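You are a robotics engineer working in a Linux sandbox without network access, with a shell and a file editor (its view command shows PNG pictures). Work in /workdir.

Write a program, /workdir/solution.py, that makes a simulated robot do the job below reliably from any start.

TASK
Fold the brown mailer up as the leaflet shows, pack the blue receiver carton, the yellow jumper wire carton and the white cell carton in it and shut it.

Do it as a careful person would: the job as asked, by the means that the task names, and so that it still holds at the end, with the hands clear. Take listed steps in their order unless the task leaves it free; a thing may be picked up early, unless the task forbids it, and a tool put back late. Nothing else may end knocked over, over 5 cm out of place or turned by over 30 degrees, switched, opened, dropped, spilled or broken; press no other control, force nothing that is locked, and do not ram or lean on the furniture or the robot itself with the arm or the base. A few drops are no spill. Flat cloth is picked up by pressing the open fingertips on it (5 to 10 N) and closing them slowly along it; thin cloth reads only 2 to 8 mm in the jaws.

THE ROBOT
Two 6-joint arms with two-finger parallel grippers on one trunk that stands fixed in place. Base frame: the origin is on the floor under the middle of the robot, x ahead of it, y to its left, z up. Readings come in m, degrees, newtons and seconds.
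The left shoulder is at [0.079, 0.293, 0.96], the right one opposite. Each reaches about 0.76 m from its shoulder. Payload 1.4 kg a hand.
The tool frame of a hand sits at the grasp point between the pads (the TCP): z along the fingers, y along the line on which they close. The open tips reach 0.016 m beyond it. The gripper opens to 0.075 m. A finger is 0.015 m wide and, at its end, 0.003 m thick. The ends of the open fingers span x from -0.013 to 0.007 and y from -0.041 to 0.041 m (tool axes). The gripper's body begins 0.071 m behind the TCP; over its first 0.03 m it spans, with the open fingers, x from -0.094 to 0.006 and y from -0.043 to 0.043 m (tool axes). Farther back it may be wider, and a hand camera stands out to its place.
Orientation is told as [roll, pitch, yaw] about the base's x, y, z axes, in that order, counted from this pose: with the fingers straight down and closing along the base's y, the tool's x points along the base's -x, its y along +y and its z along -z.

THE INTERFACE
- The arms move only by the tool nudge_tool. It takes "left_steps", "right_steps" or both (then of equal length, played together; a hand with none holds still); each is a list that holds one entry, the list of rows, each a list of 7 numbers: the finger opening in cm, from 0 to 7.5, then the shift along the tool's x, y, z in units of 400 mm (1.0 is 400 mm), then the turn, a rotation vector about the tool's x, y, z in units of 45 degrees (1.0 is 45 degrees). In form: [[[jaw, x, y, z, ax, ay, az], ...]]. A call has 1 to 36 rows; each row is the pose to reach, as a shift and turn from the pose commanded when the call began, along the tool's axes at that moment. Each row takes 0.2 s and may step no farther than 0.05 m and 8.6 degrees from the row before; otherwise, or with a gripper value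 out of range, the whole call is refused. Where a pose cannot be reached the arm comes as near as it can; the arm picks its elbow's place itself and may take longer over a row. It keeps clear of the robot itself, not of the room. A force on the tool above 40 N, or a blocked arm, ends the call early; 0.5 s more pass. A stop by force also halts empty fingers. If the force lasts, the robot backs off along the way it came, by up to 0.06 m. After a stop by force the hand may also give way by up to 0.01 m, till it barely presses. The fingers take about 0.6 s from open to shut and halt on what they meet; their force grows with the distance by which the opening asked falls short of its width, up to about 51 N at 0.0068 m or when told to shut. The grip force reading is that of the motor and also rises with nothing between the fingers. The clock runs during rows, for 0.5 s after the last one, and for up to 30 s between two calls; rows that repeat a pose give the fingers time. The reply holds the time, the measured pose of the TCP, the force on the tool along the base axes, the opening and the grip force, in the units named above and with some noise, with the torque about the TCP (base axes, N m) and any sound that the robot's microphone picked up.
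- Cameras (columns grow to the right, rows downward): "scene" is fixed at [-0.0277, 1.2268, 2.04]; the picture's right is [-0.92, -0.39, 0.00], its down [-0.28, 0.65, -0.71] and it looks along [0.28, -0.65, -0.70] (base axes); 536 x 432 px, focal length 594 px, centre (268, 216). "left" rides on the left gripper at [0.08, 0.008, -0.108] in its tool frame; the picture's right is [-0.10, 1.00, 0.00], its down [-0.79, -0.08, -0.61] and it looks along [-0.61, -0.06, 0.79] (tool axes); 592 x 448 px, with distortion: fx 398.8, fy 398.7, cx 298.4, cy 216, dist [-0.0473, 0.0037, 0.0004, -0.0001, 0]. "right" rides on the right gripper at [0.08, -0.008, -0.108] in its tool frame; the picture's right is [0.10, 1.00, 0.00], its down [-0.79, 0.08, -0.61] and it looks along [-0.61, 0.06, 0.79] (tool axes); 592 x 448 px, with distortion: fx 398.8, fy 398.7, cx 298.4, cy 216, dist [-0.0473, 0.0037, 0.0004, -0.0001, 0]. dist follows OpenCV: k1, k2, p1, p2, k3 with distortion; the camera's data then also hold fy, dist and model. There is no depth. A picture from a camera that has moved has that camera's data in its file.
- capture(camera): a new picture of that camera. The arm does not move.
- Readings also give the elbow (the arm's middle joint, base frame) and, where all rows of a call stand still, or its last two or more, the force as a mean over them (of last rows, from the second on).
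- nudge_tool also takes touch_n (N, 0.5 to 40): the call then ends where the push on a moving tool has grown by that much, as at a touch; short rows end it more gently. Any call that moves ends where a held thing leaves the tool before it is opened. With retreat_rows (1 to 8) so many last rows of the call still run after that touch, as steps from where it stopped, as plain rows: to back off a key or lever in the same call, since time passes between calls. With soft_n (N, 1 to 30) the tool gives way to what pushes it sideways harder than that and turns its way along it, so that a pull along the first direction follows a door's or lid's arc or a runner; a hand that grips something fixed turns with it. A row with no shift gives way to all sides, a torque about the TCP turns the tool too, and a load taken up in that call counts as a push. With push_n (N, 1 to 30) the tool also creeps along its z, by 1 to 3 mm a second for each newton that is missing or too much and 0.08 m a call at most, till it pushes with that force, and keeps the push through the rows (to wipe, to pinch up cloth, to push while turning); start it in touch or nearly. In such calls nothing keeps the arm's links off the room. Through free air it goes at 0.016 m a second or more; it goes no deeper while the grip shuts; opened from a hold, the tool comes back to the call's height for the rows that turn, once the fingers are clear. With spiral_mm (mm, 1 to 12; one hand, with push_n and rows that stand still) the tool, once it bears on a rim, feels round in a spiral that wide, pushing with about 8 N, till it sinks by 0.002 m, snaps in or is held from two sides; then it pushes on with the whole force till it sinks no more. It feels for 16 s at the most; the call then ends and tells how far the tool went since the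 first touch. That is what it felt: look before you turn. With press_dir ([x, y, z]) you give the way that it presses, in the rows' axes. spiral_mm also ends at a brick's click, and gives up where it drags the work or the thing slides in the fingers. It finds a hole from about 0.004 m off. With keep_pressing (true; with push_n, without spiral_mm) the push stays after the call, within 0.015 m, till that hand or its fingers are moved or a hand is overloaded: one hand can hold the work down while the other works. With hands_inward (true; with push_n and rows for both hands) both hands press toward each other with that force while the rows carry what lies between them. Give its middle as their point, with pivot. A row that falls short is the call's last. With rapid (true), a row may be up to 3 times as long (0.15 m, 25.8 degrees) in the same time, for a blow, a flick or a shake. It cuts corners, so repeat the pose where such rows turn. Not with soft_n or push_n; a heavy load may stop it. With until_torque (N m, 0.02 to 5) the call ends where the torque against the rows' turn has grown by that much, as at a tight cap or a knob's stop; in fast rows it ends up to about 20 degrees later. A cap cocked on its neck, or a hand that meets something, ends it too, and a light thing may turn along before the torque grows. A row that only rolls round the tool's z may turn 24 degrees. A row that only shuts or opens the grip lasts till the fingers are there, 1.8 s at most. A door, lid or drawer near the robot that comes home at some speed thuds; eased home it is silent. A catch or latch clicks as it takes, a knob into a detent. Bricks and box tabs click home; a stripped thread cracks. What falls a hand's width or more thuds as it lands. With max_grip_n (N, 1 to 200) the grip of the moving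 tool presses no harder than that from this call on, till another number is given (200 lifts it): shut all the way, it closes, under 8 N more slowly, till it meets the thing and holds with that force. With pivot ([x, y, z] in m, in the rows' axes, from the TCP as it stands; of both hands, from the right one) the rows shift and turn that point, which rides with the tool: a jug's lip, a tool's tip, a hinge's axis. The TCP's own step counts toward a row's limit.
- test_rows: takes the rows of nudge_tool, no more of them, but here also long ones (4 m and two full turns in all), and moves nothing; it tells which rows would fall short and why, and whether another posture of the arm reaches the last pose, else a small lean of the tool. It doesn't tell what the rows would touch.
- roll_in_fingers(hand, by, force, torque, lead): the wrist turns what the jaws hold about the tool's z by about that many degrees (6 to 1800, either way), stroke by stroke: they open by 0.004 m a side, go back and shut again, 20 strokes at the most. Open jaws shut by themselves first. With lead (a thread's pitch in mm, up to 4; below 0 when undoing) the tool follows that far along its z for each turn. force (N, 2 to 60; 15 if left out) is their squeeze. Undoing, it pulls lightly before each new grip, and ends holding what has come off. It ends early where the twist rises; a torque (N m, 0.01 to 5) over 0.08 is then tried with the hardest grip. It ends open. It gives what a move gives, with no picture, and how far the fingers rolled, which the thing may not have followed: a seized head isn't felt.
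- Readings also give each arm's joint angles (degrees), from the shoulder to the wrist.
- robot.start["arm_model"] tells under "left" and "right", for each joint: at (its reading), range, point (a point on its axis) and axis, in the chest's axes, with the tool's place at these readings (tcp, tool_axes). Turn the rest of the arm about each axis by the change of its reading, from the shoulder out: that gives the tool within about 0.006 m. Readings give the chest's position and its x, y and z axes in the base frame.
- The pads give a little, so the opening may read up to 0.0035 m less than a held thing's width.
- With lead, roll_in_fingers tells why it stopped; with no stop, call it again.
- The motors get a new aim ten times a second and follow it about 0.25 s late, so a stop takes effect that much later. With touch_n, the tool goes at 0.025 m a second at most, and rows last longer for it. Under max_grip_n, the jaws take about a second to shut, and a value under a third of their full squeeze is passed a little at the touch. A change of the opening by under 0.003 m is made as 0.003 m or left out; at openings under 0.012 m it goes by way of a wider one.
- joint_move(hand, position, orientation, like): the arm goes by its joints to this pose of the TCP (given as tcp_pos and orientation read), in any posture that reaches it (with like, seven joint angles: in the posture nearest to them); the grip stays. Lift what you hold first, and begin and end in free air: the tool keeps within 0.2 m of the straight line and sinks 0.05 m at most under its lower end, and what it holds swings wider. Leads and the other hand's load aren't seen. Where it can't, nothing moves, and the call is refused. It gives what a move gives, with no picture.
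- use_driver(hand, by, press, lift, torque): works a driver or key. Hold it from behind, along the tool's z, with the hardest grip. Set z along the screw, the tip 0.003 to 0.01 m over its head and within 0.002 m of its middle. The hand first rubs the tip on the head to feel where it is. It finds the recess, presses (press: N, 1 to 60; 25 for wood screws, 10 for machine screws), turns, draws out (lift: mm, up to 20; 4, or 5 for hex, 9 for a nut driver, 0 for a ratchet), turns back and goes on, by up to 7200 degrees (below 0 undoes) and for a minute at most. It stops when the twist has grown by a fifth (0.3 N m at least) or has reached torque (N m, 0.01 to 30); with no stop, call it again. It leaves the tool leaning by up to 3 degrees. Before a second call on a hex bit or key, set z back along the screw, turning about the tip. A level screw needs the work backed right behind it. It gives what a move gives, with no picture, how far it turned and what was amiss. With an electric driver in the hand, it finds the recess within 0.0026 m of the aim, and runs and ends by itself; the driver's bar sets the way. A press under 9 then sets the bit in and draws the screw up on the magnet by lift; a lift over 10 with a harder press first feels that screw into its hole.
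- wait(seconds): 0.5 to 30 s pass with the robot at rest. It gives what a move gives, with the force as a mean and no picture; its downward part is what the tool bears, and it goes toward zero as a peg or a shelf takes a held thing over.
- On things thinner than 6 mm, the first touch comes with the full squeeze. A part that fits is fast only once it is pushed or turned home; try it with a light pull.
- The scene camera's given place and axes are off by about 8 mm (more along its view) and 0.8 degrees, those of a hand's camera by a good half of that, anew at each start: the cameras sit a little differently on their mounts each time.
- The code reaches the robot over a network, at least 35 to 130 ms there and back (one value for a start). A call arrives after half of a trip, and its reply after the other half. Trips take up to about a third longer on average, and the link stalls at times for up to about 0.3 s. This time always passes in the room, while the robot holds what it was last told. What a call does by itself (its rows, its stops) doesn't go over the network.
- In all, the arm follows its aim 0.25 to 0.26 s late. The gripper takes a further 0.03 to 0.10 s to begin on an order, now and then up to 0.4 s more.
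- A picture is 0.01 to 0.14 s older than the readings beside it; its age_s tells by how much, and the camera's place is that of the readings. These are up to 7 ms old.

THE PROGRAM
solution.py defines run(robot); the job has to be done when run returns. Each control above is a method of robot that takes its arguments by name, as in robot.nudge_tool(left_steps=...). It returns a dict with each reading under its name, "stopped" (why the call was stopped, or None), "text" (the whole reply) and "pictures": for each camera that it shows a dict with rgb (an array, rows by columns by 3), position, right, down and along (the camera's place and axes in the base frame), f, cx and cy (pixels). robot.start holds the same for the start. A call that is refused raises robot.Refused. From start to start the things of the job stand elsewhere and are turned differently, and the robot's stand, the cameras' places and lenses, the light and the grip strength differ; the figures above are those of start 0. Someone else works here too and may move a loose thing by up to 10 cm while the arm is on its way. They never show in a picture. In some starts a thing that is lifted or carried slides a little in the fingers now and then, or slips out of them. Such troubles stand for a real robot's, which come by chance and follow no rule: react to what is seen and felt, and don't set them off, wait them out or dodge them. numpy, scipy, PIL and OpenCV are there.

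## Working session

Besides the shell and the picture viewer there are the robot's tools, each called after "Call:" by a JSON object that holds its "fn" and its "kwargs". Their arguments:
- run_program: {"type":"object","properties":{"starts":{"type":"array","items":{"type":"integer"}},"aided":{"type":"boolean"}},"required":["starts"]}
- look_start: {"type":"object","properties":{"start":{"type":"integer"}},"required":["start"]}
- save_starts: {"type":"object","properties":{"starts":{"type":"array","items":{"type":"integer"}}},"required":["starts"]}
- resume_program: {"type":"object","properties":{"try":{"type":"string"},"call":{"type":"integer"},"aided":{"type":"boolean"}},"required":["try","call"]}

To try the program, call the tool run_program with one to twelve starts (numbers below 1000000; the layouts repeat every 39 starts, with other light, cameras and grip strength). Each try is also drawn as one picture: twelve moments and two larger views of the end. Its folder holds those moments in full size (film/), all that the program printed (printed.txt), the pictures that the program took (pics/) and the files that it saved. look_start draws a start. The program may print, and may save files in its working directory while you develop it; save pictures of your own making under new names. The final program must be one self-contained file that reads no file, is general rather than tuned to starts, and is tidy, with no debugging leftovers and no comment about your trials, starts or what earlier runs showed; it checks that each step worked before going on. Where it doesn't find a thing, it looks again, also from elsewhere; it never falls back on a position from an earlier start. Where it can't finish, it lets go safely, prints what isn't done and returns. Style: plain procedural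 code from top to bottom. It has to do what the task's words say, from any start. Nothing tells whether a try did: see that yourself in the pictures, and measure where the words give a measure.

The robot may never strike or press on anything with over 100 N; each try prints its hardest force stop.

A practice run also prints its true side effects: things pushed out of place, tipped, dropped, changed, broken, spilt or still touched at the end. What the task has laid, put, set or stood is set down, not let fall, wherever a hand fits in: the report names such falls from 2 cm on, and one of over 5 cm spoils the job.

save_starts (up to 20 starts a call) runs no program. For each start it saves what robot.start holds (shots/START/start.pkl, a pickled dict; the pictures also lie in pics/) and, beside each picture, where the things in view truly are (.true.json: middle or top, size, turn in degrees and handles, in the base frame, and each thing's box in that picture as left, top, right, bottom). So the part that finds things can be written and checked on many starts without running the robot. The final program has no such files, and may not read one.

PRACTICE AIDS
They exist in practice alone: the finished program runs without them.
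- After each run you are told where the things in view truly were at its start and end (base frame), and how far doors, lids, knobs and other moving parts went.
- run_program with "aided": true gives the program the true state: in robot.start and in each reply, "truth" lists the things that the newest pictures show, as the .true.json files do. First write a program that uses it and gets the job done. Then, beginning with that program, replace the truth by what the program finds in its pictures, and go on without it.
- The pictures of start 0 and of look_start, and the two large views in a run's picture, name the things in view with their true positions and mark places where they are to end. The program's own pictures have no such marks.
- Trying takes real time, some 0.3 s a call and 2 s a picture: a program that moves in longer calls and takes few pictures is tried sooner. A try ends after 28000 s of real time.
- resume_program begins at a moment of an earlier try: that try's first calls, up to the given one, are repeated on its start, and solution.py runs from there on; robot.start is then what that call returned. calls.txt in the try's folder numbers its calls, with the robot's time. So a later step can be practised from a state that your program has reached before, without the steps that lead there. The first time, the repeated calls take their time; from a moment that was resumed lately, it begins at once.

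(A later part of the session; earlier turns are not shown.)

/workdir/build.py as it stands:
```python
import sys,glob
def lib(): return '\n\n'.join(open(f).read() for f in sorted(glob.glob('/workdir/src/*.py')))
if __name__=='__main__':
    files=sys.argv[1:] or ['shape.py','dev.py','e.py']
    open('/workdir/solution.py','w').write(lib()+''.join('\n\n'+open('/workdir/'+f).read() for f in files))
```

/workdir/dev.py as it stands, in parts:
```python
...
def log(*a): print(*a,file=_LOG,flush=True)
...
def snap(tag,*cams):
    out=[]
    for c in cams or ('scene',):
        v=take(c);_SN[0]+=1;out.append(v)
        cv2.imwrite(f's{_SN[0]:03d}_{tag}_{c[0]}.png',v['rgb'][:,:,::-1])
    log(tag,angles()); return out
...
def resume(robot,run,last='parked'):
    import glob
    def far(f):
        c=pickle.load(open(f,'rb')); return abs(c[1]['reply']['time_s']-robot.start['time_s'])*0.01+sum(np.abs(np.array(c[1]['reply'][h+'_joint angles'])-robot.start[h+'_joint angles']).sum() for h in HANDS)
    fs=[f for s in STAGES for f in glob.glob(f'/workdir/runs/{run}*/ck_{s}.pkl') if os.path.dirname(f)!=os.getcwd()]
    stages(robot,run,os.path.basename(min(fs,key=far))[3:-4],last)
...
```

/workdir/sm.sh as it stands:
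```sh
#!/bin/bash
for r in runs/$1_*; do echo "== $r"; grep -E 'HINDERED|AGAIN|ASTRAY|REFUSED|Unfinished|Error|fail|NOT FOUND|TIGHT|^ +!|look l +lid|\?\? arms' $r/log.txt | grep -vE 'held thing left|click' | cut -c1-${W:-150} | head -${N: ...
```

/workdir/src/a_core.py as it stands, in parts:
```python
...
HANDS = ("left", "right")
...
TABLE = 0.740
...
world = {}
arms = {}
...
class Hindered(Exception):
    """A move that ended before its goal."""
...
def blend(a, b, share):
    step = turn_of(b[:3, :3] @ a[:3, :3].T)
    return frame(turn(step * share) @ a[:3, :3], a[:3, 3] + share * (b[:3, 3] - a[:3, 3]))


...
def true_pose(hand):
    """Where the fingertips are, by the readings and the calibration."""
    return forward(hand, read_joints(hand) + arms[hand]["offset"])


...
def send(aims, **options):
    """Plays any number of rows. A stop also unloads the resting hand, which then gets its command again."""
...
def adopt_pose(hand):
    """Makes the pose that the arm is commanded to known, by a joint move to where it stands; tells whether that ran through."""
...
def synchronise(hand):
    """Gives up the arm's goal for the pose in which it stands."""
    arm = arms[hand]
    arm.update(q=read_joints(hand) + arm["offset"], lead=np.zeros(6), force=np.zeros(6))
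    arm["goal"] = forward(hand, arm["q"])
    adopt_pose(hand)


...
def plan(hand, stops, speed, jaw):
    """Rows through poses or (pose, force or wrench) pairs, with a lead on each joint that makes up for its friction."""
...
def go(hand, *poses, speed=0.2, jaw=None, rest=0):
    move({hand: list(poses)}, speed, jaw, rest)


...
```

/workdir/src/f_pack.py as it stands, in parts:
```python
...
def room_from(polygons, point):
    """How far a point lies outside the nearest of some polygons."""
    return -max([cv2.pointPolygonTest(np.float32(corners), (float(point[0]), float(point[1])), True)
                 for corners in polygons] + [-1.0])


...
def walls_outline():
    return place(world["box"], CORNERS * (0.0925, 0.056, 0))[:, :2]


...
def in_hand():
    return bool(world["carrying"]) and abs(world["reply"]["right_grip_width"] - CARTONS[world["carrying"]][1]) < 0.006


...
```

```bash
cd /workdir && ./sm.sh 118; cat src/f_pack.py
```

```text
== runs/118_start227
TIGHT way right 1 0.009
look l  lid=96/92 tuck=83/88 err [ 0.9 -2.2] -0.1 moved [ 1. -1.]
blue [-0. 51.] -178 0.751 0 |yellow [  4. -49.] 3 0.751 0|white [ 3. -4.] -179 0.752 0|CK parked 818
== runs/118_start229
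look l  lid=95/91 tuck=96/88 err [ 0.8 -2.1] -0.3 moved [1. 1.]
blue [ 0. 46.] 1 0.751 0 est|yellow [ -0. -49.] -178 0.75|white [ 3. -4.] -178 0.752 0|CK parked 888
== runs/118_start230
look l  lid=96/91 tuck=98/88 err [ 3.6 -4.7] -0.4 moved [-3.  0.]
blue [ 0. 54.] -177 0.751 0 |yellow [  4. -46.] 180 0.751|white [-0. -1.] -179 0.752 0|CK parked 768
# ------------------------------------------------------ moving the cartons

GRIP = tool((-0.001, 0, 0.007), 0, -33)
SHORTFALL = np.array([0.003, 0.003, 0.0])  # by which the soft arm misses a place that it presses on
PACKING_PLACE = np.array([0.42, 0.07])
CORNERS = np.array([(1, 1, 0), (-1, 1, 0), (-1, -1, 0), (1, -1, 0)])


def footprint(name, pose):
    length, width, _ = CARTONS[name]
    return place(pose, CORNERS * (length, width, 0) / 2)[:, :2]


def room_from(polygons, point):
    """How far a point lies outside the nearest of some polygons."""
    return -max([cv2.pointPolygonTest(np.float32(corners), (float(point[0]), float(point[1])), True)
                 for corners in polygons] + [-1.0])


def outline_at(box):
    return place(box, np.c_[OUTLINE, np.zeros(len(OUTLINE))])[:, :2]


def viewing_pose(point):
    """A pose from which the right hand's camera looks down at a point of the table, or None."""
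    for pitch in (10, 0, -10, 20, -20, -30):
        for yaw in (0, 30, -30, 60):
            pose = looking_pose("right", np.r_[point, TABLE], 0.3, bearing("right", point) + yaw, pitch)
            corners = place(pose, hand_corners())
            if (corners[:, 2].min() > TABLE + 0.06 and corners[:, 0].max() < 0.62 + 0.5 * max(0, -point[1])
                    and fits("right", pose) and room_for(pose, 0.075) > 0.02):
                return pose
    return None


def find_cartons(*names):
    """Looks for cartons where they were last, then over the table from place to place."""
    missing, last = list(names), [world["cartons"][name][:2, 3] for name in names if name in world["cartons"]]
    places = [np.array((x, y)) for y in (-0.12, -0.22, 0.0, 0.12, 0.24) for x in (0.33, 0.5, 0.66, 0.23)]
    for point in last + sorted(places, key=lambda point: np.linalg.norm(point - last[0]) if last else 0):
        pose = viewing_pose(point)
        if pose is None:
            continue
        travel_round("right", pose)
        go("right", pose, jaw=0.075, rest=3)
        view = take("right")
        for name in list(missing):
            found = spot_carton(view, name, point, 0.17)
            if found is not None and room_from([walls_outline()], found[:2, 3]) > 0:
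                world["cartons"][name] = found
                missing.remove(name)
        if not missing:
            return
    raise Unfinished(f"the {missing[0]} carton isn't found")


def dragging_pose(point, twist):
    """The shut fingertips at a point, with the wrist leaning so that the elbow stays bent; or None.
    Without a twist, only a slight lean keeps the pads on the carton."""
    distance = np.linalg.norm((point - arms["right"]["point"][0])[:2])
    yaw = (bearing("right", point) - twist / 6) * np.clip((distance - 0.3) / 0.2, 0, 1)
    for lean in (0, 5, -5, 10, -10, 15, -15, 30, 45):
        pitch = np.interp(distance, (0.3, 0.5, 0.7), (0, -20, -55)) + lean
        pose = tool(point, yaw, pitch) @ frame(spin(Z, twist))
        lowest = place(pose, np.vstack([GRIPPER_BODY, GRIPPER_CAMERA]))[:, 2].min()
        if (twist or pitch > -37) and pitch < 37 and lowest > TABLE + 0.014 and can_press("right", pose):
            return pose @ frame(origin=(np.clip(0.06 * pose[2, 0], -0.006, 0.005), 0, 0))
    return None


def drag_path(name, goal):
    """Poses that slide a carton to a place; a far carton is pressed nearer to the arm than at its middle."""
    begin = world["cartons"][name][:3, 3] + CARTONS[name][2] * Z
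    step, home = np.r_[goal - begin[:2], 0], unit((arms["right"]["point"][0] - begin) * (1, 1, 0))
    for offset in (-0.006 * unit(step + 1e-9), 0.004 * home, 0.012 * home):
        for twist in (0, -90):
            path = [dragging_pose(begin + share * step + offset, twist) for share in np.linspace(0, 1, 5)]
            if all(pose is not None for pose in path):
                return path
    raise Unfinished(f"the {name} carton is out of reach")


def lower(pose):
    """Takes the right hand straight down to a pose."""
    go("right", shifted(pose, 0.02 * Z), speed=0.08, rest=1)
    settle("right")
    go("right", pose, speed=0.03, rest=2)


def touch_down(pose, press):
    """Lowers the right hand from just over a pose till it bears on something; tells how much higher that is than the pose."""
    go("right", shifted(pose, 0.012 * Z), speed=0.08, rest=1)
    settle("right")
    rise = 0.0
    for _ in range(3):
        go("right", (shifted(pose, rise * Z), -press * Z), speed=0.01, rest=2)
        rise, before = (true_pose("right") - pose)[2, 3], rise
        if rise > before - 0.002:
            break
    log("touch", round(rise * 1000, 1))
    return rise


def look_closely(name):
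    """Corrects a carton's place by a picture from close by; tells whether it is there, and else finds it anew."""
    found = spot_carton(take("right"), name, world["cartons"][name][:2, 3], 0.025, TABLE + 0.002 * np.arange(-5, 3))
    if found is None:
        go("right", shifted(arms["right"]["goal"], 0.05 * Z))
        find_cartons(name)
        return False
    world["cartons"][name] = flat_frame(*found[:2, 3], heading(found))
    return True


def hovering(pose):
    return shifted(backed_off(pose, 0.02), (0.012 + 0.04 * abs(pose[2, 1])) * Z)


def drag(name, goal):
    """Slides a carton over the table under the shut fingertips and finds it there; tells whether it lay as expected."""
    path = drag_path(name, goal)
    log("drag", name, path[0][:3, 3], path[-1][:3, 3])
    planned, step = world["cartons"][name], (path[-1] - path[0])[:3, 3]
    travel_round("right", shifted(path[0], 0.07 * Z), 0.0)
    go("right", hovering(path[0]))
    go("right", hovering(path[0]), jaw=0.075, rest=4)
    if not look_closely(name):
        return False
    path = [shifted(pose, (world["cartons"][name] - planned)[:3, 3]) for pose in path]
    go("right", shifted(path[0], 0.03 * Z), jaw=0.0, rest=4)
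    rise = touch_down(path[0], 4) * Z
    go("right", *[(shifted(pose, rise), 2 * unit(step + 1e-9) - 4 * Z) for pose in path], speed=0.06, rest=2)
    go("right", (shifted(path[-1], rise), -Z), shifted(path[-1], 0.025 * Z), speed=0.06)
    go("right", shifted(path[-1], 0.07 * Z))
    world["cartons"][name] = shifted(world["cartons"][name], step)
    find_cartons(name)
    return True


def passes(begins, ends, points, room):
    """Whether straight ways keep so much room from points, or at least come no nearer to them."""
    step, offset = ends - begins, points - begins
    share = np.clip((step * offset).sum(-1) / ((step ** 2).sum(-1) + 1e-9), 0, 1)
    nearest = np.linalg.norm(offset - share[..., None] * step, axis=-1)
    return nearest >= np.minimum(room, np.linalg.norm(offset, axis=-1) - 0.002)


def free_places():
    """Where the cartons lie, then the places on the right of the table to which one may be slid."""
    xs = np.arange(max(world["near"] + 0.04, 0.25), min(world["far"] - 0.02, 0.67), 0.02)
    ys = np.arange(world["right"], 0.0, 0.02)
    return np.array([pose[:2, 3] for pose in world["cartons"].values()] + [(x, y) for x in xs for y in ys])


def plan_drags(places, suits, outline):
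    """The fewest drags (carton, place), past the others and an outline, after which each carton's place suits it."""
    names = list(world["cartons"])
    suits = np.array([suits[name] for name in names])
    radii = np.array([np.hypot(*CARTONS[name][:2]) / 2 for name in names])
    rim = np.vstack([np.linspace(a, b, 2 + int(np.linalg.norm(b - a) / 0.02)) for a, b in zip(outline, np.roll(outline, 1, 0))])
    ways = np.array([passes(begin, places[:, None], rim, 0.038).all(1) for begin in places])
    ways &= cdist(places, places) > 0.015
    ways[:, :len(names)] = False
    for share in (1.0, 0.8, 0.5):
        series = np.arange(len(names))[None, None]
        for _ in range(5):
            last, longer = series[:, -1], []
            for moved in range(len(names)):
                free = ways[last[:, moved]]
                for other in np.delete(np.arange(len(names)), moved):
                    room, lying = share * (radii[moved] + radii[other]), places[last[:, other], None]
                    free &= passes(places[last[:, moved], None], places, lying, room)
                    free &= np.linalg.norm(places - lying, axis=-1) > room + 0.01
                rows, goals = np.nonzero(free)
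                state = last[rows]
                state[:, moved] = goals
                longer.append(np.concatenate([series[rows], state[:, None]], 1))
            series = np.vstack(longer)
            lacks = (~suits[np.arange(len(names)), series[:, -1]]).sum(1)
            if np.any(lacks == 0):
                tracks = places[series[lacks == 0]]
                track = tracks[np.linalg.norm(np.diff(tracks, axis=1), axis=-1).sum((1, 2)).argmin()]
                return [(name, b) for before, after in zip(track, track[1:])
                        for name, a, b in zip(names, before, after) if np.any(a != b)]
            series = series[np.argsort(lacks + 1.5 * np.random.default_rng(0).random(len(lacks)))[:3000]]
    return []


def clear_cartons():
    """Slides every carton out of the room that the mailer and the hands need for the folding."""
    x, y = world["place"]
    needed = [outline_at(box) for box in turning_path(world["box"], 13)]
    needed.append(np.array([(x - 0.12, y), (x - 0.2, y - 0.1), (x - 0.1, y - 0.22), (x + 0.16, y - 0.22),
                            (x + 0.24, y - 0.1), (x + 0.2, y)]))
    for _ in range(12):
        clear = [min(room_from(needed, corner) for corner in footprint(*item)) > 0.004 for item in world["cartons"].items()]
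        if all(clear):
            return
        places = free_places()
        suits = clear + [room_from(needed, point) > 0.048 for point in places[len(clear):]]
        drags = plan_drags(places, dict.fromkeys(world["cartons"], suits), outline_at(world["box"]))
        if not drags:
            break
        drag(*drags[0])
    raise Unfinished("there is no room to fold the mailer")


def walls_outline():
    return place(world["box"], CORNERS * (0.0925, 0.056, 0))[:, :2]


def grasp_of(name, place_at=None, spare=0.0):
    """The carton's frame, where it lies or at another place, turned to suit the hand's usual grip; or None."""
    lying = world["cartons"][name]
    others = [footprint(*item) for item in world["cartons"].items() if item[0] != name and place_at is None]
    lying = lying if place_at is None else flat_frame(*place_at, heading(lying))
    for half in sorted((0, 180), key=lambda half: abs(wrap(heading(lying) + np.radians(half - 45)))):
        carton = lying @ frame(spin(Z, half))
        poses = [shifted(carton @ GRIP, (ahead, 0, height)) for height in (0, 0.045, 0.09) for ahead in {-spare, spare}]
        tips = place(carton, [(0, side * (CARTONS[name][1] / 2 + 0.013), 0) for side in (1, -1)])
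        if (min(room_from(others, tip) for tip in tips) > 0.008 + spare
                and all(fits("right", pose, 6 + 400 * spare) and room_for(pose, 0.075) > 0.01 + spare for pose in poses)):
            return carton
    return None


def in_hand():
    return bool(world["carrying"]) and abs(world["reply"]["right_grip_width"] - CARTONS[world["carrying"]][1]) < 0.006


def check_grip():
    if not in_hand():
        raise Hindered("the carton isn't in the hand")


def pick(name, carton):
    """Takes a carton from the table, unless a close look shows that it lies badly for that."""
    travel_round("right", shifted(carton @ GRIP, 0.09 * Z), 0.075)
    go("right", carton @ shifted(GRIP, (-0.015, 0, 0.035)), rest=2)
    if not look_closely(name):
        return
    if grasp_of(name) is None:
        go("right", shifted(arms["right"]["goal"], 0.05 * Z))
        return
    pose = grasp_of(name) @ GRIP
    go("right", shifted(pose, 0.035 * Z), shifted(pose, 0.02 * Z), jaw=CARTONS[name][1] + 0.022, rest=1)
    pose = shifted(pose, touch_down(shifted(pose, -0.004 * Z), 2) * Z)
    go("right", pose, speed=0.03, rest=1)
    settle("right")
    world.update(carrying=name, taken_at=pose)
    pinch("right", pose, 20)
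    log("picked", name, world["reply"]["right_grip_width"])
    check_grip()
    go("right", shifted(pose, 0.09 * Z), speed=0.12)
    check_grip()


def in_mailer(across, up):
    """The grip of a carton over the mailer's floor; higher up it keeps away from the lid."""
    ahead = np.interp(up, (0.012, 0.07, 0.09), (0.006, -0.008, -0.035))
    return bench_of() @ frame(origin=(ahead, across, BOARD + up)) @ GRIP


def enter(across):
    travel_round("right", in_mailer(across, 0.09), None if world["carrying"] else 0.0, rest=1)
    go("right", in_mailer(across, 0.075), speed=0.08, rest=1)
    settle("right")


def free_spot(name):
    """Where across the mailer there is most room for a carton, and how much is left beside it there."""
    def room(across):
        return min([max(span.min() - across, across - span.max()) for span in spans] + [1.0])

    spans = [footprint(other, pose)[:, 1] for other, pose in world["packed"].items()]
    half = CARTONS[name][1] / 2
    across = max(np.linspace(0.051 - half, half - 0.051, 65), key=room)
    return across, room(across) - half


def set_down(name):
    """Lowers the carton in the hand on the mailer's floor and lets go of it."""
    across = world.pop("gap", free_spot(name)[0])
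    enter(across)
    check_grip()
    if len(world["packed"]) < 2:
        world["floor"] = touch_down(shifted(in_mailer(across, 0), SHORTFALL), 2.5)
    else:
        lower(in_mailer(across, world["floor"] - 0.002))
    mark("down", "right", ("right",))
    world["carrying"] = None
    go("right", in_mailer(across, world["floor"]), jaw=CARTONS[name][1] + 0.004, rest=3)
    go("right", *[in_mailer(across, up) for up in (0.03, 0.07, 0.09)], speed=0.08)


def spread(name):
    """Opens the fingers between the cartons in the mailer to make room for another."""
    across = world["gap"] = free_spot(name)[0]
    floor = bench_of() @ tool((0.019, across, BOARD + world["floor"] + 0.006), 0, -41)
    enter(across)
    lower(floor)
    for jaw in (*np.linspace(0.012, CARTONS[name][1] + 0.001, 4), 0.025):
        go("right", floor, jaw=jaw, rest=1)
    go("right", shifted(floor, 0.03 * Z), in_mailer(across, 0.07), in_mailer(across, 0.09), speed=0.1)


def move_mailer(x, y):
    if not stands_at(x, y, 0.015, 7):
        bring_mailer(x, y, 0.044)
    if gap(arms["left"]["goal"], park_pose("left"))[0] > 1e-4:
        travel_round("left", park_pose("left"))


def bring_near(name):
    """Slides a carton to where it can be picked up, and others out of its way; tells whether there is a way to do that."""
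    places, count = free_places(), len(world["cartons"])
    beside_mailer = (np.arange(len(places)) < count) | (places[:, 1] < PACKING_PLACE[1] - 0.19)
    suits = dict.fromkeys(world["cartons"], beside_mailer)
    suits[name] = [index >= count and beside_mailer[index] and point[0] < 0.52 and grasp_of(name, point, 0.012) is not None
                   for index, point in enumerate(places)]
    drags = plan_drags(places, suits, walls_outline() + (0, 0.14))
    log("plan", drags)
    for moved, goal in drags:
        path = drag_path(moved, goal)
        if (any(room_for(shifted(pose, up * Z), 0.0) < 0.015 for pose in path for up in (0, 0.07))
                or any(room_from([walls_outline()], pose[:2, 3]) < 0.045 for pose in path)
                or room_for(hovering(path[0]), 0.075) < 0.01):
            move_mailer(*PACKING_PLACE + (0, 0.14))
        if not drag(moved, goal):
            break
    return bool(drags)


def fetch(names):
    """Picks up the first of some cartons that can be got at, or slides it to where that can be done."""
    for name in names:
        carton = grasp_of(name, None, 0.004)
        if carton is not None:
            return pick(name, carton)
        if bring_near(name):
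            return None
    raise Unfinished(f"there is no place at which the {names[0]} carton can be picked up")


def look_inside(unsure=None):
    """Finds the mailer and what lies in it from above; a carton that is not seen there is sought on the table."""
    travel_round("right", bench_of() @ tool((-0.033, -0.052, 0.14), 90, 0, -6), 0.075, rest=2)
    if not locate("right", ()):
        raise Hindered("the mailer isn't where it was")
    view = take("right")
    for name in {*world["packed"], unsure} - {None}:
        for rise, swivel in ((0, 24), (0, 90), (0.01, 90), (0.018, 90)):
            found = spot_carton(view, name, world["box"][:2, 3], 0.075, [TABLE + BOARD + rise], 0.45, swivel)
            if found is not None and room_from([walls_outline()], found[:2, 3]) < -0.012:
                world["packed"][name] = np.linalg.inv(bench_of()) @ found
                world["cartons"].pop(name, None)
                break
    cartons()
    if unsure in world["cartons"]:
        find_cartons(unsure)


def pack():
    """Lays two cartons side by side on the mailer's floor, pushes them apart and lays the third between them."""
    unsure, spreads = None, 2
    for _ in range(24):
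        try:
            if not world["carrying"]:
                move_mailer(*PACKING_PLACE)
                look_inside(unsure)
                unsure, left = None, [name for name in CARTONS if name in world["cartons"]]
                if not left:
                    return travel_round("right", park_pose("right"), 0.075)
                if len(left) == 1 and free_spot(left[0])[1] < 0.001 and spreads:
                    spreads -= 1
                    spread(left[0])
                else:
                    fetch(left)
            if world["carrying"]:
                unsure = world["carrying"]
                set_down(unsure)
        except Hindered:
            log("HINDERED pack", sys.exc_info()[1])
            unsure = None if in_hand() else world["carrying"] or unsure
            world["carrying"] = world["carrying"] if in_hand() else None
            withdraw()
            stand_by("left")
            look("left")
    raise Unfinished("the cartons can't all be laid in the mailer")
```

```bash
cd /workdir && cat src/b_0model.py src/b_xcarton.py src/c_calib.py
```

```text
# -------------------------------------------------------------- the mailer
# Its frame: the middle of the base's underside, x to the right wall, y to the lid. Each panel is told as it
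# lies in the flat blank: the panel it hangs on, the way that leads away from that, the crease's distance
# from the middle, and its corners in mm. Panels that come in pairs end in "+" and "-".

def both_halves(half):
    return half + [(-x, y) for x, y in half[::-1]]


def make_panels():
    middle = {
        "base": (None, Y, 0, both_halves([(90.9, -54), (90.9, 54)])),
        "front": ("base", -Y, 54, both_halves([(0, -106.6), (7, -109.6), (10, -116.6), (87.3, -116.6), (87.3, -54)])),
        "back": ("base", Y, 54, both_halves([(87.3, 54), (87.3, 117.2)])),
        "lid": ("back", Y, 117.2, both_halves([(79.3, 117.2), (79.3, 222)])),
        "tuck": ("lid", Y, 222, both_halves([(76, 222), (76, 265), (71, 277), (60, 281.5)]))}
    paired = {
        "front ear": ("front", 87.3, [(87.3, -114.8), (111, -113.5), (135.6, -100), (135.6, -61), (132, -58), (87.3, -58)]),
        "back ear": ("back", 87.3, [(87.3, 58), (132, 58), (135.6, 61), (135.6, 100), (111, 113.5), (87.3, 114.8)]),
        "wing": ("lid", 79.3, [(79.3, 118), (90, 120), (101, 125.5), (111, 133), (122, 146), (133, 164), (133, 196),
                               (79.3, 216)]),
        "outer": ("base", 90.9, [(90.9, -55.5), (153.9, -55.5), (153.9, 55.5), (90.9, 55.5)]),
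        "top": ("outer", 153.9, [(153.9, -52.3), (160.6, -52.3), (160.6, 52.3), (153.9, 52.3)]),
        "inner": ("top", 160.6, [(160.6, -52), (220.3, -48.3), (220.3, 48.3), (160.6, 52)])}
    panels = {name: (parent, way, crease / 1000, np.array(corners) / 1000)
              for name, (parent, way, crease, corners) in middle.items()}
    for sign, side in (("+", 1), ("-", -1)):
        for name, (parent, crease, corners) in paired.items():
            panels[name + sign] = (parent + sign if parent in paired else parent, side * X, crease / 1000,
                                   np.array(corners[::side]) * (side, 1) / 1000)
    return panels


PANELS = make_panels()


def panel_poses(box, angles):
    """For each panel, the pose that takes it from the flat blank to where it is at these crease angles."""
    poses = {None: box}
    for name, (parent, way, crease, _) in PANELS.items():
        axes, pivot = spin(np.cross(way, Z), angles.get(name, 0.0)), way * crease + Z * BOARD / 2
        poses[name] = poses[parent] @ frame(axes, pivot - axes @ pivot)
    return poses
# ----------------------------------------------------- finding the cartons
# A carton's frame stands on the table under its middle, with x along its length.

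CARTONS = {"blue": (0.062, 0.042, 0.017), "yellow": (0.070, 0.038, 0.016), "white": (0.050, 0.036, 0.018)}


def carton_planes(view, name):
    """An image that steps up by 1 or more into a carton of this colour, and one that is 1 on what such a top shows."""
    red, green, blue = log_colours(view, 0.8)
    if name == "white":
        grey, tint = (red + green + blue) / 3, np.abs(cv2.blur(red - blue, (3, 3)))
        printed = cv2.blur(np.float32(cv2.morphologyEx(grey, cv2.MORPH_BLACKHAT, np.ones((9, 9))) > 0.15), (7, 7))
        return (grey - 2 * np.maximum(tint - 0.2, 0)) / 0.1, np.where(tint < 0.45, np.clip(printed * 10, 0.25, 2), -2.0)
    colour = blue - red if name == "blue" else np.minimum(red, green) - blue
    return colour / 0.3, np.where(colour > 0.7, 2.0, 0.0)


def match_carton(view, name, floor, middle, reach, cell, angles):
    """The best place for a carton on a floor round about a point, and the share of its outline that the picture shows."""
    length, width, height = CARTONS[name]
    half, count = np.round(np.array([width, length]) / 2 / cell).astype(int), round(reach / cell)
    near, far = max(1, round(0.0015 / cell)), round(0.004 / cell)
    margin = half.max() + far
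    steps = cell * np.arange(-count - margin, count + margin + 1)
    plane, marks = carton_planes(view, name)
    best = (0.0, None)
    for angle in angles:
        pose = flat_frame(*middle, angle, floor)
        eye = place(np.linalg.inv(pose), view["pose"][:3, 3])
        top, foot = (top_view(view, plane, steps, steps, z, pose) for z in (height, height * (name == "white")))
        score = 0
        for axis in (0, 1):
            for side in (1, -1):
                def falls(image):
                    fall = np.roll(image, side * near, axis) - np.maximum(*(np.roll(image, -side * k, axis) for k in (near, far)))
                    return np.nan_to_num(fall / (0.5 + np.abs(fall)))

                facing = np.expand_dims(side * (eye[1 - axis] - steps) > 0, 1 - axis)
                strip = (2 * half[1] + 1, 1) if axis == 0 else (1, 2 * half[0] + 1)
                score = score + np.roll(cv2.blur(np.where(facing, falls(foot), falls(top)), strip), -side * half[axis], axis) / 4
        inside = cv2.blur(np.nan_to_num(top_view(view, marks, steps, steps, height, pose)), tuple(2 * half[::-1] - 1))
        score = (score * np.clip(inside / 0.4, 0, 1))[margin:-margin, margin:-margin]
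        _, value, _, (i, j) = cv2.minMaxLoc(score)
        if value > best[0]:
            best = value, pose @ frame(origin=(steps[margin + i], steps[margin + j], 0))
    return best


def spot_carton(view, name, middle, reach, floors=(TABLE,), least=0.55, swivel=90):
    """A carton's pose from a picture, turned by at most swivel, on whichever of some floors its size fits best; or None."""
    def closer(floor):
        eye = view["pose"][:3, 3]
        spot = eye + (rough[:3, 3] - eye) * (floor - eye[2]) / (rough[2, 3] - eye[2])
        return match_carton(view, name, floor, spot[:2], 0.005, 0.0005, heading(rough) + np.radians(np.arange(-5, 6)))

    score, rough = match_carton(view, name, np.median(floors), middle, reach, 0.002, np.radians(np.arange(-swivel, swivel, 6)))
    if score < 0.6 * least:
        return None
    score, pose = max(map(closer, floors), key=lambda match: match[0])
    log("  carton", name, round(score, 2))
    return pose if score > least else None
# ------------------------------------------------------------- calibration

def park_pose(hand):
    side = SIDE[hand]
    return tool((0.25, -0.36 * side, 0.93), yaw=15 * side)


def looking_pose(hand, target, distance, yaw, pitch, roll=0.0):
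    """A pose from which the hand's camera has the target in the clear part of its picture."""
    camera = tool((0, 0, 0), yaw, pitch, roll) @ arms[hand]["mount"]
    sight = camera[:3, :3] @ unit([0, -0.2, 1])
    return tool(target - distance * sight - camera[:3, 3], yaw, pitch, roll)


def hand_corners(jaw=0.075):
    return np.vstack([GRIPPER_BODY, GRIPPER_CAMERA, *finger_corners(jaw)])


def survey(blank, count):
    """Pictures of the flat blank by each hand in turn, from postures that differ as much as they can."""
    views = []
    for hand in HANDS:
        middle = place(blank, BLANK_MIDDLE)
        home = (arms[hand]["point"][0] - middle) * (1, 1, 0)
        target = middle + max(0.04, np.linalg.norm(home) - 0.62) * unit(home)
        poses = [looking_pose(hand, target, distance, bearing(hand, target) + yaw, pitch, roll) for distance in (0.27, 0.34)
                 for yaw in (-60, -30, 0, 30, 60) for pitch in (-25, -5, 15) for roll in (-25, 0, 25)]
        corners = [place(pose, hand_corners()) for pose in poses]
        poses = [pose for pose, (xs, ys, zs) in zip(poses, np.transpose(corners, (0, 2, 1))) if zs.min() > TABLE + 0.06
                 and 0.17 < xs.min() and xs.max() < 0.62 and (SIDE[hand] * ys).max() < 0.22 and fits(hand, pose)]
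        postures, used = np.array([solve(hand, pose) for pose in poses]), [view["q"] for view in world["views"] if view["name"] == hand]
        for _ in range(min(count, len(poses))):
            news = np.min([np.linalg.norm(postures - q, axis=1) for q in used or [arms[hand]["q"]]], axis=0)
            used.append(postures[news.argmax()])
            with suppress(Hindered):
                travel(hand, poses[news.argmax()], 0.075, rest=2)
                view = take(hand)
                if fit_camera(view, search_blank([view], blank)[0]):
                    views.append(view)
        travel(hand, park_pose(hand))
    return views


def calibrate(views, blank):
    """Adds pictures of the blank at one place and fits that place, the joints' zero errors, the arms' stands and the
    cameras' mounts. An arm's stand is taken to make up for the zero errors under its shoulder. Tells whether all agrees."""
    def misses(values):
        backs, result = [np.linalg.inv(flat_frame(*row)) for row in values[30:].reshape(-1, 3)], []
        for hand, part in zip(HANDS, values[:30].reshape(2, 15)):
            mount, shift = nudged(camera_mount(hand), part[6:12]), part[12:] - arms[hand]["shift"]
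            left_over = place(forward(hand, usual[hand] + part[:6]) - forward(hand, usual[hand]), -TIP) + part[12:]
            result += [part[:6] / (0.013, 0.013, 0.015, 0.035, 0.035, 0.035), part[6:9] / 0.006, part[9:12] / 0.003,
                       left_over / 0.0015, (project(own[hand][0], tip_marks, mount) - tips[hand]).ravel() / 0.5]
            for view in own[hand]:
                error = backs[view["blank"]] @ shifted(forward(hand, view["q"] + part[:6]), shift) @ mount @ view["sees"]
                result += [(place(error, middle) - middle) / 0.001, turn_of(error[:3, :3]) / 0.006]
        return np.concatenate(result)

    if min(sum(view["name"] == hand for view in views) for hand in HANDS) < 2:
        return False
    views = world["views"] + [dict(view, blank=len(world["blanks"])) for view in views]
    blanks = world["blanks"] + [np.r_[blank[:2, 3], heading(blank)]]
    own = {hand: [view for view in views if view["name"] == hand] for hand in HANDS}
    usual = {hand: solve(hand, tool((0.34, -0.32 * SIDE[hand], 0.81))) for hand in HANDS}
    tips = {hand: fingertip_pixels(own[hand]) for hand in HANDS}
    tip_marks = np.array([(0.0047, side * (0.0375 + 0.0012), 0) for side in (-1, 1)])
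    middle = np.array([0, 0.03, BOARD])
    fit = least_squares(misses, np.r_[np.zeros(30), np.ravel(blanks)], loss="soft_l1", f_scale=2.0, x_scale=0.01)
    log("calibrated", len(views), np.sqrt(np.mean(fit.fun ** 2)), np.abs(fit.fun).max(), fit.x[-3:])
    if np.abs(fit.fun).max() > 9:
        return False
    for hand, part in zip(HANDS, fit.x[:30].reshape(2, 15)):
        arm = arms[hand]
        log(hand, np.degrees(part[:6]), np.degrees(part[6:9]), part[9:] * 1000)
        arm.update(q=arm["q"] - arm["offset"] + part[:6], sent=shifted(arm["sent"], part[12:] - arm["shift"]))
        arm.update(offset=part[:6], mount=nudged(camera_mount(hand), part[6:12]), shift=part[12:], calibrated=True)
        arm["goal"] = forward(hand, arm["q"])
    world.update(box=flat_frame(*fit.x[-3:]), views=views, blanks=blanks)
    scene = take("scene")
    if fit_camera(scene, search_blank([scene], world["box"])[0], (5, 3, 2)):
        world["scene"] = world["box"] @ np.linalg.inv(scene["sees"])
    found_box()
    return True


def find_mailer():
    """Finds the flat blank and calibrates both arms and all cameras on it."""
    for hand in HANDS:
        synchronise(hand)
    for ahead in (None, 0.4, 0.52, 0.32):
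        move({hand: [park_pose(hand)] for hand in HANDS}, 0.2, 0.075, 2)
        views = [take(name) for name in ("scene", *HANDS)]
        for hand in HANDS if ahead else ():
            target = np.array([ahead, 0.1 - 0.06 * SIDE[hand], TABLE])
            travel(hand, looking_pose(hand, target, 0.36, bearing(hand, target), -5), rest=2)
            views.append(take(hand))
            travel(hand, park_pose(hand))
        blank, score = search_blank(views)
        log("search", score)
        if score > 0.25 and calibrate(survey(blank, 5), blank):
            return
    raise Unfinished("the flat mailer isn't found")


def calibrate_again():
    for hand in HANDS:
        travel(hand, park_pose(hand))
    return calibrate(survey(world["box"], 4), world["box"])
```

```bash
cd /workdir && grep -H "^CK" runs/118_start230/log.txt runs/118_start227/log.txt | grep -E "left|packed"; cat src/d_fold.py
```

```text
runs/118_start230/log.txt:CK left 449
runs/118_start230/log.txt:CK packed 609
runs/118_start227/log.txt:CK left 476
runs/118_start227/log.txt:CK packed 650
# ----------------------------------------------------------------- folding
# A bench frame stands on the table under the mailer with x ahead. Points on it are told as
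# (ahead, outward, up), outward being the side of the hand concerned.

OTHER = {"left": "right", "right": "left"}
SIGN = {"left": "-", "right": "+"}


def bench_of(box=None):
    box = world["box"] if box is None else box
    quarters = np.round(heading(box) / (np.pi / 2))
    return box @ frame(turn(-Z * quarters * np.pi / 2))


def mirror(hand):
    return np.diag([1.0, -SIDE[hand], 1.0])


def hand_at(hand, bench, point, lean=0.0, pitch=0.0, yaw=0.0, touch=(0, 0, 0)):
    """The pose that puts a point of the hand at a point of the bench, the wrist leaning outward."""
    axes = spin(X, -lean) @ spin(Z, yaw) @ spin(Y, pitch) @ DOWN
    flip = mirror(hand)
    return bench @ frame(flip @ axes @ flip, flip @ (np.asarray(point, float) - axes @ touch))


def push(hand, bench, inward=0.0, down=0.0):
    return bench[:3, :3] @ mirror(hand) @ (0, -inward, -down)


def backed_off(pose, distance):
    return pose @ frame(origin=(0, 0, -distance))


def room_for(pose, jaw):
    """How far the hand's hull in this pose stays from the mailer."""
    corners = hand_corners(jaw)
    points = place(pose, (corners[:, None] * 2 + corners).reshape(-1, 3) / 3)
    poses, rooms = panel_poses(world["box"], world["angles"]), []
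    for name, (_, _, _, outline) in PANELS.items():
        local = place(np.linalg.inv(poses[name]), points)
        rooms.append(np.linalg.norm(local - np.clip(local, (*outline.min(0), 0), (*outline.max(0), BOARD)), axis=1).min())
    return min(rooms)


def travel_round(hand, pose, jaw=None, rest=0):
    """Takes a hand to a pose, by a detour where the mailer stands in its way."""
    @lru_cache(None)
    def leg(first, last):
        q = arms[hand]["q"] if first is None else solve(hand, stops[first], 0.5)
        path = joint_path(hand, q, pose if last is None else stops[last])
        return min(room_for(step, opening) for step in path), path

    begin, opening = arms[hand]["goal"], arms[hand]["jaw"] if jaw is None else jaw
    x, y = world["box"][:2, 3]
    side = np.clip(y - SIDE[hand] * 0.23, -0.2, 0.4)
    stops = [tool((x + ahead, side, TABLE + 0.13), 10 * SIDE[hand], pitch) for ahead, pitch in ((-0.07, -15), (0.13, -30))]
    stops += [frame(end[:3, :3], (end[0, 3] - back, across, max(end[2, 3], TABLE + height))) for end in (begin, pose)
              for back, across, height in ((0.035, side, 0.11), (0.035, end[1, 3], 0.11), (0, end[1, 3], 0.27))]
    stops = [stop for stop in stops if fits(hand, stop, 1)]
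    enough, ways = min(0.025, room_for(pose, 0.075) - 0.004, room_for(begin, opening) - 0.004), []
    for order in (order for count in range(3) for order in permutations(range(len(stops)), count)):
        rooms, paths = zip(*map(leg, (None, *order), (*order, None)))
        ways.append((min(rooms), sum(paths, [])))
        if min(rooms) > enough:
            break
    log("TIGHT way", hand, len(ways), round(max(way[0] for way in ways), 3)) if max(way[0] for way in ways) < 0.012 else 0
    follow(hand, max(ways, key=lambda way: way[0])[1], 0.22, jaw, rest)


def stand_by(*hands):
    """Takes hands to their sides of the mailer, from where their cameras see it."""
    for hand in hands:
        pose = hand_at(hand, flat_frame(*world["place"], 0), (-0.08, 0.2, 0.19), 12, -17, -45)
        if gap(arms[hand]["goal"], pose)[0] > 1e-4:
            travel_round(hand, pose, None if hand == "right" and world["carrying"] else 0.075, rest=2)


def withdraw():
    """Takes both hands off the work, the way their fingers point."""
    for hand in HANDS:
        synchronise(hand)
        pose, width = arms[hand]["goal"], world["reply"][hand + "_grip_width"]
        if pose[2, 3] < TABLE + 0.17 or room_for(pose, width) < 0.03:
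            with suppress(Hindered):
                if not (hand == "right" and world["carrying"]):
                    go(hand, pose, jaw=min(0.075, width + 0.025 * (width > 0.001)), rest=2)
                go(hand, backed_off(shifted(pose, 0.01 * Z), 0.07), speed=0.08)
    world["holder"] = None


def recover():
    """Takes both hands off the work and back to their sides."""
    for _ in range(3):
        with suppress(Hindered):
            withdraw()
            return stand_by(*HANDS)
    raise Unfinished("the hands can't get clear of the work")


def look(hand, *panels):
    """Finds the mailer anew, and the angles of these panels; where a hand doesn't see it, the other one looks."""
    if locate(hand, panels):
        return
    free_front()
    for looker in (OTHER[hand], hand):
        travel_round(OTHER[looker], park_pose(OTHER[looker]))
        stand_by(looker)
        if locate(looker, panels):
            return stand_by(*HANDS)
    raise Unfinished("the mailer is lost from sight")


def angle_of(panel):
    return world["angles"].get(panel, 0.0)


def work(hand, step, panels, least=0, done=None):
    """Does a step and looks at the panels that it moves, until the first of them is folded far enough."""
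    if (hand, step.__name__) in world["done"]:
        return
    for _ in range(4):
        try:
            step(hand)
            stand_by(hand)
        except Hindered:
            log("HINDERED", step.__name__, sys.exc_info()[1])
            recover()
        look(hand, *panels)
        if done() if done else angle_of(panels[0]) >= least:
            world["done"].append((hand, step.__name__))
            return
        log("AGAIN", step.__name__)
    raise Unfinished(f"the mailer's panel '{panels[0]}' doesn't stay folded")


def on_arc(hinge, radius, angle, ahead=0.0, proud=0.004):
    """A point just outside a panel that turns up about a crease which runs ahead."""
    cos, sin = np.cos(np.radians(angle)), np.sin(np.radians(angle))
    return ahead, hinge + radius * cos + proud * sin, BOARD / 2 + radius * sin - proud * cos


def hold_down(hand, bench, point, lean, pitch, high=0.08):
    """Presses the shut fingers on the card and leaves them there."""
    def at(height):
        return hand_at(hand, bench, (*point, height), lean, pitch)

    travel(hand, at(high), 0.0, rest=2)
    go(hand, at(0.015), rest=1)
    go(hand, at(0.005), (at(0.004), -16 * Z), speed=0.04, rest=2)


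def let_go(hand, high=0.08):
    pose = arms[hand]["goal"]
    go(hand, pose, shifted(pose, 0.02 * Z), speed=0.05)
    go(hand, shifted(pose, high * Z))


def get_under_tuck(hand, bench):
    """Lifts the tuck's cut edge by friction, then tips the outer finger under it."""
    def at(out, up, lean=4.6, pitch=0.0, yaw=-8.0):
        return hand_at(hand, bench, (0, 0.2815 + out, up), lean, pitch, yaw, (-0.005, 0.0375, 0))

    travel(hand, at(0.010, 0.06), 0.075, rest=2)
    go(hand, at(0.010, 0.01), rest=2)
    settle(hand)
    go(hand, at(0.008, 0.001), (at(0.006, 0), push(hand, bench, 0, 4)), speed=0.03, rest=1)
    force = push(hand, bench, 5.5, 0)
    go(hand, (at(0, 0), push(hand, bench, 4, 4)), (at(0, 0), push(hand, bench, 7, 4)), (at(0, 0), force), speed=0.03, rest=1)
    go(hand, (at(-0.001, 0.018), force), speed=0.03, rest=1)
    go(hand, (at(-0.001, 0.018, pitch=-30), force), (at(-0.001, 0.018, 20, -30, 0), force),
       (at(-0.001, 0.018, 40, -30, 0), 0.7 * force), at(-0.014, 0.016, 50, -15, 0), speed=0.03, rest=1)


def across(hand, bench, angle):
    """The way in which a panel with a crease that runs ahead is pushed at this angle."""
    return push(hand, bench, np.sin(np.radians(angle)), -np.cos(np.radians(angle)))


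def swing(hand, stages, force=2.0, limit=9.0):
    """Follows a panel through stages (pose, way to push, opening), with as much force as it takes to keep up."""
    for pose, along, jaw in stages:
        for _ in range(4):
            go(hand, (pose, force * along), speed=0.06, jaw=jaw, rest=1)
            lag = (pose - true_pose(hand))[:3, 3] @ along
            trace(hand, force, lag)
            levers = jacobian_at(hand, arms[hand]["q"])[:3].T @ along
            before, force = force, np.clip(force + 0.7 * lag / np.sum(levers ** 2 / STIFFNESS), 0, limit)
            if lag < 0.007 or before == limit:
                break
    return force


# ----------------------------------------------------- front and back walls
# The blank is first turned until its lid points to the left.

PRESS_SPOTS = np.array([(x * side, y, 0) for side in (1, -1)
                        for x, y in ((0.11, -0.083), (0.125, 0), (0.11, 0.083), (0.105, 0.175), (0.19, 0))])
BLANK_MIDDLE = np.array([0.0, 0.05, 0.0])


def turning_path(blank, count=25):
    """Poses that turn the blank about its own middle while they take it to the work place."""
    angle = heading(blank) - 2 * np.pi * (heading(blank) > np.radians(150))
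    begin, end = place(blank, BLANK_MIDDLE)[:2], world["place"] + BLANK_MIDDLE[:2]
    return [flat_frame(*(begin + share * (end - begin)), angle * (1 - share)) @ frame(origin=-BLANK_MIDDLE)
            for share in np.linspace(0, 1, count)]


def pressing_pose(hand, blank, spot, height):
    point = place(blank, spot)
    pitch = np.interp(point[0], (0.28, 0.34, 0.5, 0.6), (5, -12, -15, -35))
    return hand_at(hand, flat_frame(*point[:2], 0), (0, 0, height), 20, pitch)


def spots_for(path):
    """A spot of the blank for each hand, as far apart as the hands can follow along a path; or None."""
    stages = path[0], path[len(path) // 2], path[-1]
    points = np.array([place(blank, PRESS_SPOTS) for blank in stages])
    usable = {hand: [i for i, spot in enumerate(PRESS_SPOTS) if points[:, i, 0].min() > world["near"] + 0.02
                     and all(can_press(hand, pressing_pose(hand, blank, spot, up)) for blank in stages for up in (0.003, 0.07))]
              for hand in HANDS}
    pairs = [(np.clip(points[:, i, 1] - points[:, j, 1], 0, 0.24).min() - 0.3 * np.abs(points[:, (i, j), 0] - 0.42).max(), i, j)
             for i in usable["left"] for j in usable["right"] if (points[:, i, 1] - points[:, j, 1]).min() > 0.14]
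    return dict(zip(HANDS, PRESS_SPOTS[list(max(pairs)[1:])])) if pairs else None


def stroke(path, spots, press=9.0):
    """Slides the flat blank along a path under shut fingers that press on spots of it."""
    def at(hand, blank, height=0.003):
        return pressing_pose(hand, blank, spots[hand], height)

    def pulled(hand, a, b):
        step = (at(hand, b) - at(hand, a))[:3, 3]
        return at(hand, b), press * (0.6 * step / (np.linalg.norm(step) + 1e-4) - Z)

    log("stroke", spots)
    for hand in sorted(HANDS, key=lambda hand: hand in spots):
        travel(hand, at(hand, path[0], 0.07) if hand in spots else park_pose(hand), 0.0)
    move({hand: [at(hand, path[0], 0.015)] for hand in spots}, rest=1)
    move({hand: [at(hand, path[0], 0.004), (at(hand, path[0]), -press * Z)] for hand in spots}, 0.04, rest=2)
    move({hand: [pulled(hand, a, b) for a, b in zip(path, path[1:])] for hand in spots}, 0.3, rest=2)
    move({hand: [(at(hand, path[-1]), -2 * Z), at(hand, path[-1], 0.02), at(hand, path[-1], 0.07)] for hand in spots}, 0.08)
    world["box"] = path[-1]


def turn_blank():
    """As long a stroke toward the work place as both hands can make, or else a straight one with the nearer hand."""
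    box = world["box"]
    whole = turning_path(box)
    turns = max(1, np.ceil(abs(wrap(heading(whole[1]) - heading(box))) * 24 / np.radians(48)))
    for count in (turns, turns + 1, 2 * turns + 1):
        path = turning_path(box, int(16 * count + 1))[:17]
        spots = spots_for(path)
        if spots:
            break
    else:
        step = 0.06 * unit(place(whole[-1], BLANK_MIDDLE) - place(box, BLANK_MIDDLE))
        path = [shifted(box, share * step) for share in np.linspace(0, 1, 9)]
        spots = {"left" if box[1, 3] > 0 else "right": np.zeros(3)}
    stroke(path, spots)
    stand_by(*HANDS)
    look("right")


def blank_in_place():
    return np.linalg.norm(world["box"][:2, 3] - world["place"]) < 0.018 and abs(heading(world["box"])) < np.radians(9)


def wall_stage(hand, bench, angle, ahead, leans):
    """The shut fingers on the outside of the front or back wall."""
    pose = hand_at(hand, bench, on_arc(0.054, 0.05, angle, ahead), np.clip(115 - angle, *leans), -10)
    return pose, across(hand, bench, angle), 0.0


def place_blank():
    """Makes room for the folding and brings the flat blank to the work place."""
    for _ in range(9):
        if blank_in_place():
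            return
        try:
            clear_cartons()
            turn_blank()
        except Hindered:
            log("HINDERED place", sys.exc_info()[1])
            recover()
            look("right")
    raise Unfinished("the blank can't be slid to the work place")


def raise_back_wall(hand):
    """Swings lid and back wall up by the tuck's edge, then folds the wall well past upright and holds it there."""
    def edge(angle, out=0.0):
        return hand_at(hand, bench, on_arc(0.054, 0.213 + out, angle, 0, 0.0015), 48, -15, 0, (0, 0.0375, 0))

    def stage(angle):
        return wall_stage(hand, bench, angle, 0, (25, 65))

    if angle_of("back") < 6:
        place_blank()
    bench, begin = bench_of(), max(5.0, angle_of("back") - 6)
    hold_down("right", bench, (0, 0.035), 52, -10)
    if angle_of("back") < 6:
        get_under_tuck(hand, bench)
    else:
        travel(hand, edge(begin, 0.05))
    go(hand, *[edge(angle) for angle in np.linspace(begin, 115, 12)], speed=0.1, rest=3)
    mark("raised", hand)
    go(hand, *[edge(angle) for angle in np.linspace(115, 44, 6)], edge(44, 0.04), speed=0.1)
    go(hand, hand_at(hand, bench, (0, 0.26, 0.09), 55, -12), jaw=0.0, rest=3)
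    go(hand, backed_off(stage(42)[0], 0.1), stage(42)[0], speed=0.1)
    swing(hand, [stage(angle) for angle in (55, 70, 85, 100, 112, 124, 134, 142, 148, 152)], 1, 9)
    mark("over", hand)
    for _ in range(4):
        ask("wait", seconds=30)
    go(hand, *[stage(angle)[0] for angle in np.linspace(135, 66, 8)], backed_off(stage(66)[0], 0.08), speed=0.08)
    world["angles"]["back"] = 80.0
    let_go("right", 0.05)
    go(hand, hand_at(hand, bench, (-0.02, 0.22, 0.12), 30, -10))
    stand_by("right")


def raise_front_wall(hand):
    """Tips the blank by its lid to get the fingers under the front wall, and folds that like the back wall."""
    def lid(angle, radius=0.195):
        return hand_at("left", bench, on_arc(0.054, radius, angle, 0, -0.004), 0, -10)

    def stage(angle):
        return wall_stage(hand, bench, angle, 0.04, (55, 62))

    def low(out, up):
        return hand_at(hand, bench, (0.04, out, up), 62, -10)

    bench = bench_of()
    travel(hand, low(0.15, 0.06), 0.0)
    travel_round("left", hand_at("left", bench, (0, 0.17, 0.27), 10, -20), 0.0)
    go("left", lid(96, 0.26), lid(96))
    go("left", *[lid(angle) for angle in np.linspace(96, 52, 10)], speed=0.08, rest=2)
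    mark("tipped", "left")
    go(hand, low(0.13, 0.012), low(0.102, 0.005), rest=1)
    settle(hand)
    go("left", *[lid(angle) for angle in np.linspace(52, 100, 10)], speed=0.08, rest=2)
    hold_down("left", bench, (-0.025, 0.012), 2, -26)
    swing(hand, [stage(angle) for angle in np.arange(15, 146, 10)], 4)
    mark("over", hand)
    ask("wait", seconds=25)
    go(hand, *[stage(angle)[0] for angle in np.linspace(140, 66, 8)], backed_off(stage(66)[0], 0.05), speed=0.06)
    world["angles"]["front"] = 83.0
    stand_by(hand)
    let_go("left", 0.11)
```

```bash
cd /workdir && cat > e.py <<'EOF'
def drop(tag):
    j=arms['right']['jaw']; s=arms['right']['sent']
    send({'right':[(s,0.06)]*3}); send({'right':[(s,j)]*4}); log('DROPPED',tag,world['carrying'],np.round(true_pose('right')[:3,3],3))
    snap('drop','scene','right')
    for h in HANDS: adopt_pose(h)
    synchronise('right'); raise Hindered('the held thing left the tool')
def induce(plan):
    global check_grip,follow
    _c,_f=check_grip,follow; state=dict(n=0)
    def check_grip():
        _c()
        z=true_pose('right')[2,3]-TABLE; inside=room_from([walls_outline()],true_pose('right')[:2,3])<0
        if plan and plan[0]=='lift' and z>0.05 and not inside: drop(plan.pop(0))
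        if plan and plan[0]=='over' and inside: drop(plan.pop(0))
        if plan and plan[0]=='none' and inside: plan.pop(0)
    def follow(hand,path,speed,jaw,rest):
        if hand=='right' and in_hand() and plan and isinstance(plan[0],float):
            y=world['box'][1,3]-plan[0]; k=[i for i,p in enumerate(path) if p[1,3]>y]
            if k and k[0]>0:
                a,b=path[k[0]-1],path[k[0]]; go(hand,*path[:k[0]],blend(a,b,(y-a[1,3])/(b[1,3]-a[1,3])),speed=speed,rest=2); drop(plan.pop(0))
        _f(hand,path,speed,jaw,rest)
def run(robot):
    induce(['lift','none',0.125,'over','over'])
    resume(robot,'118','packed')
EOF
python3 build.py
```

```text
(no output)
```

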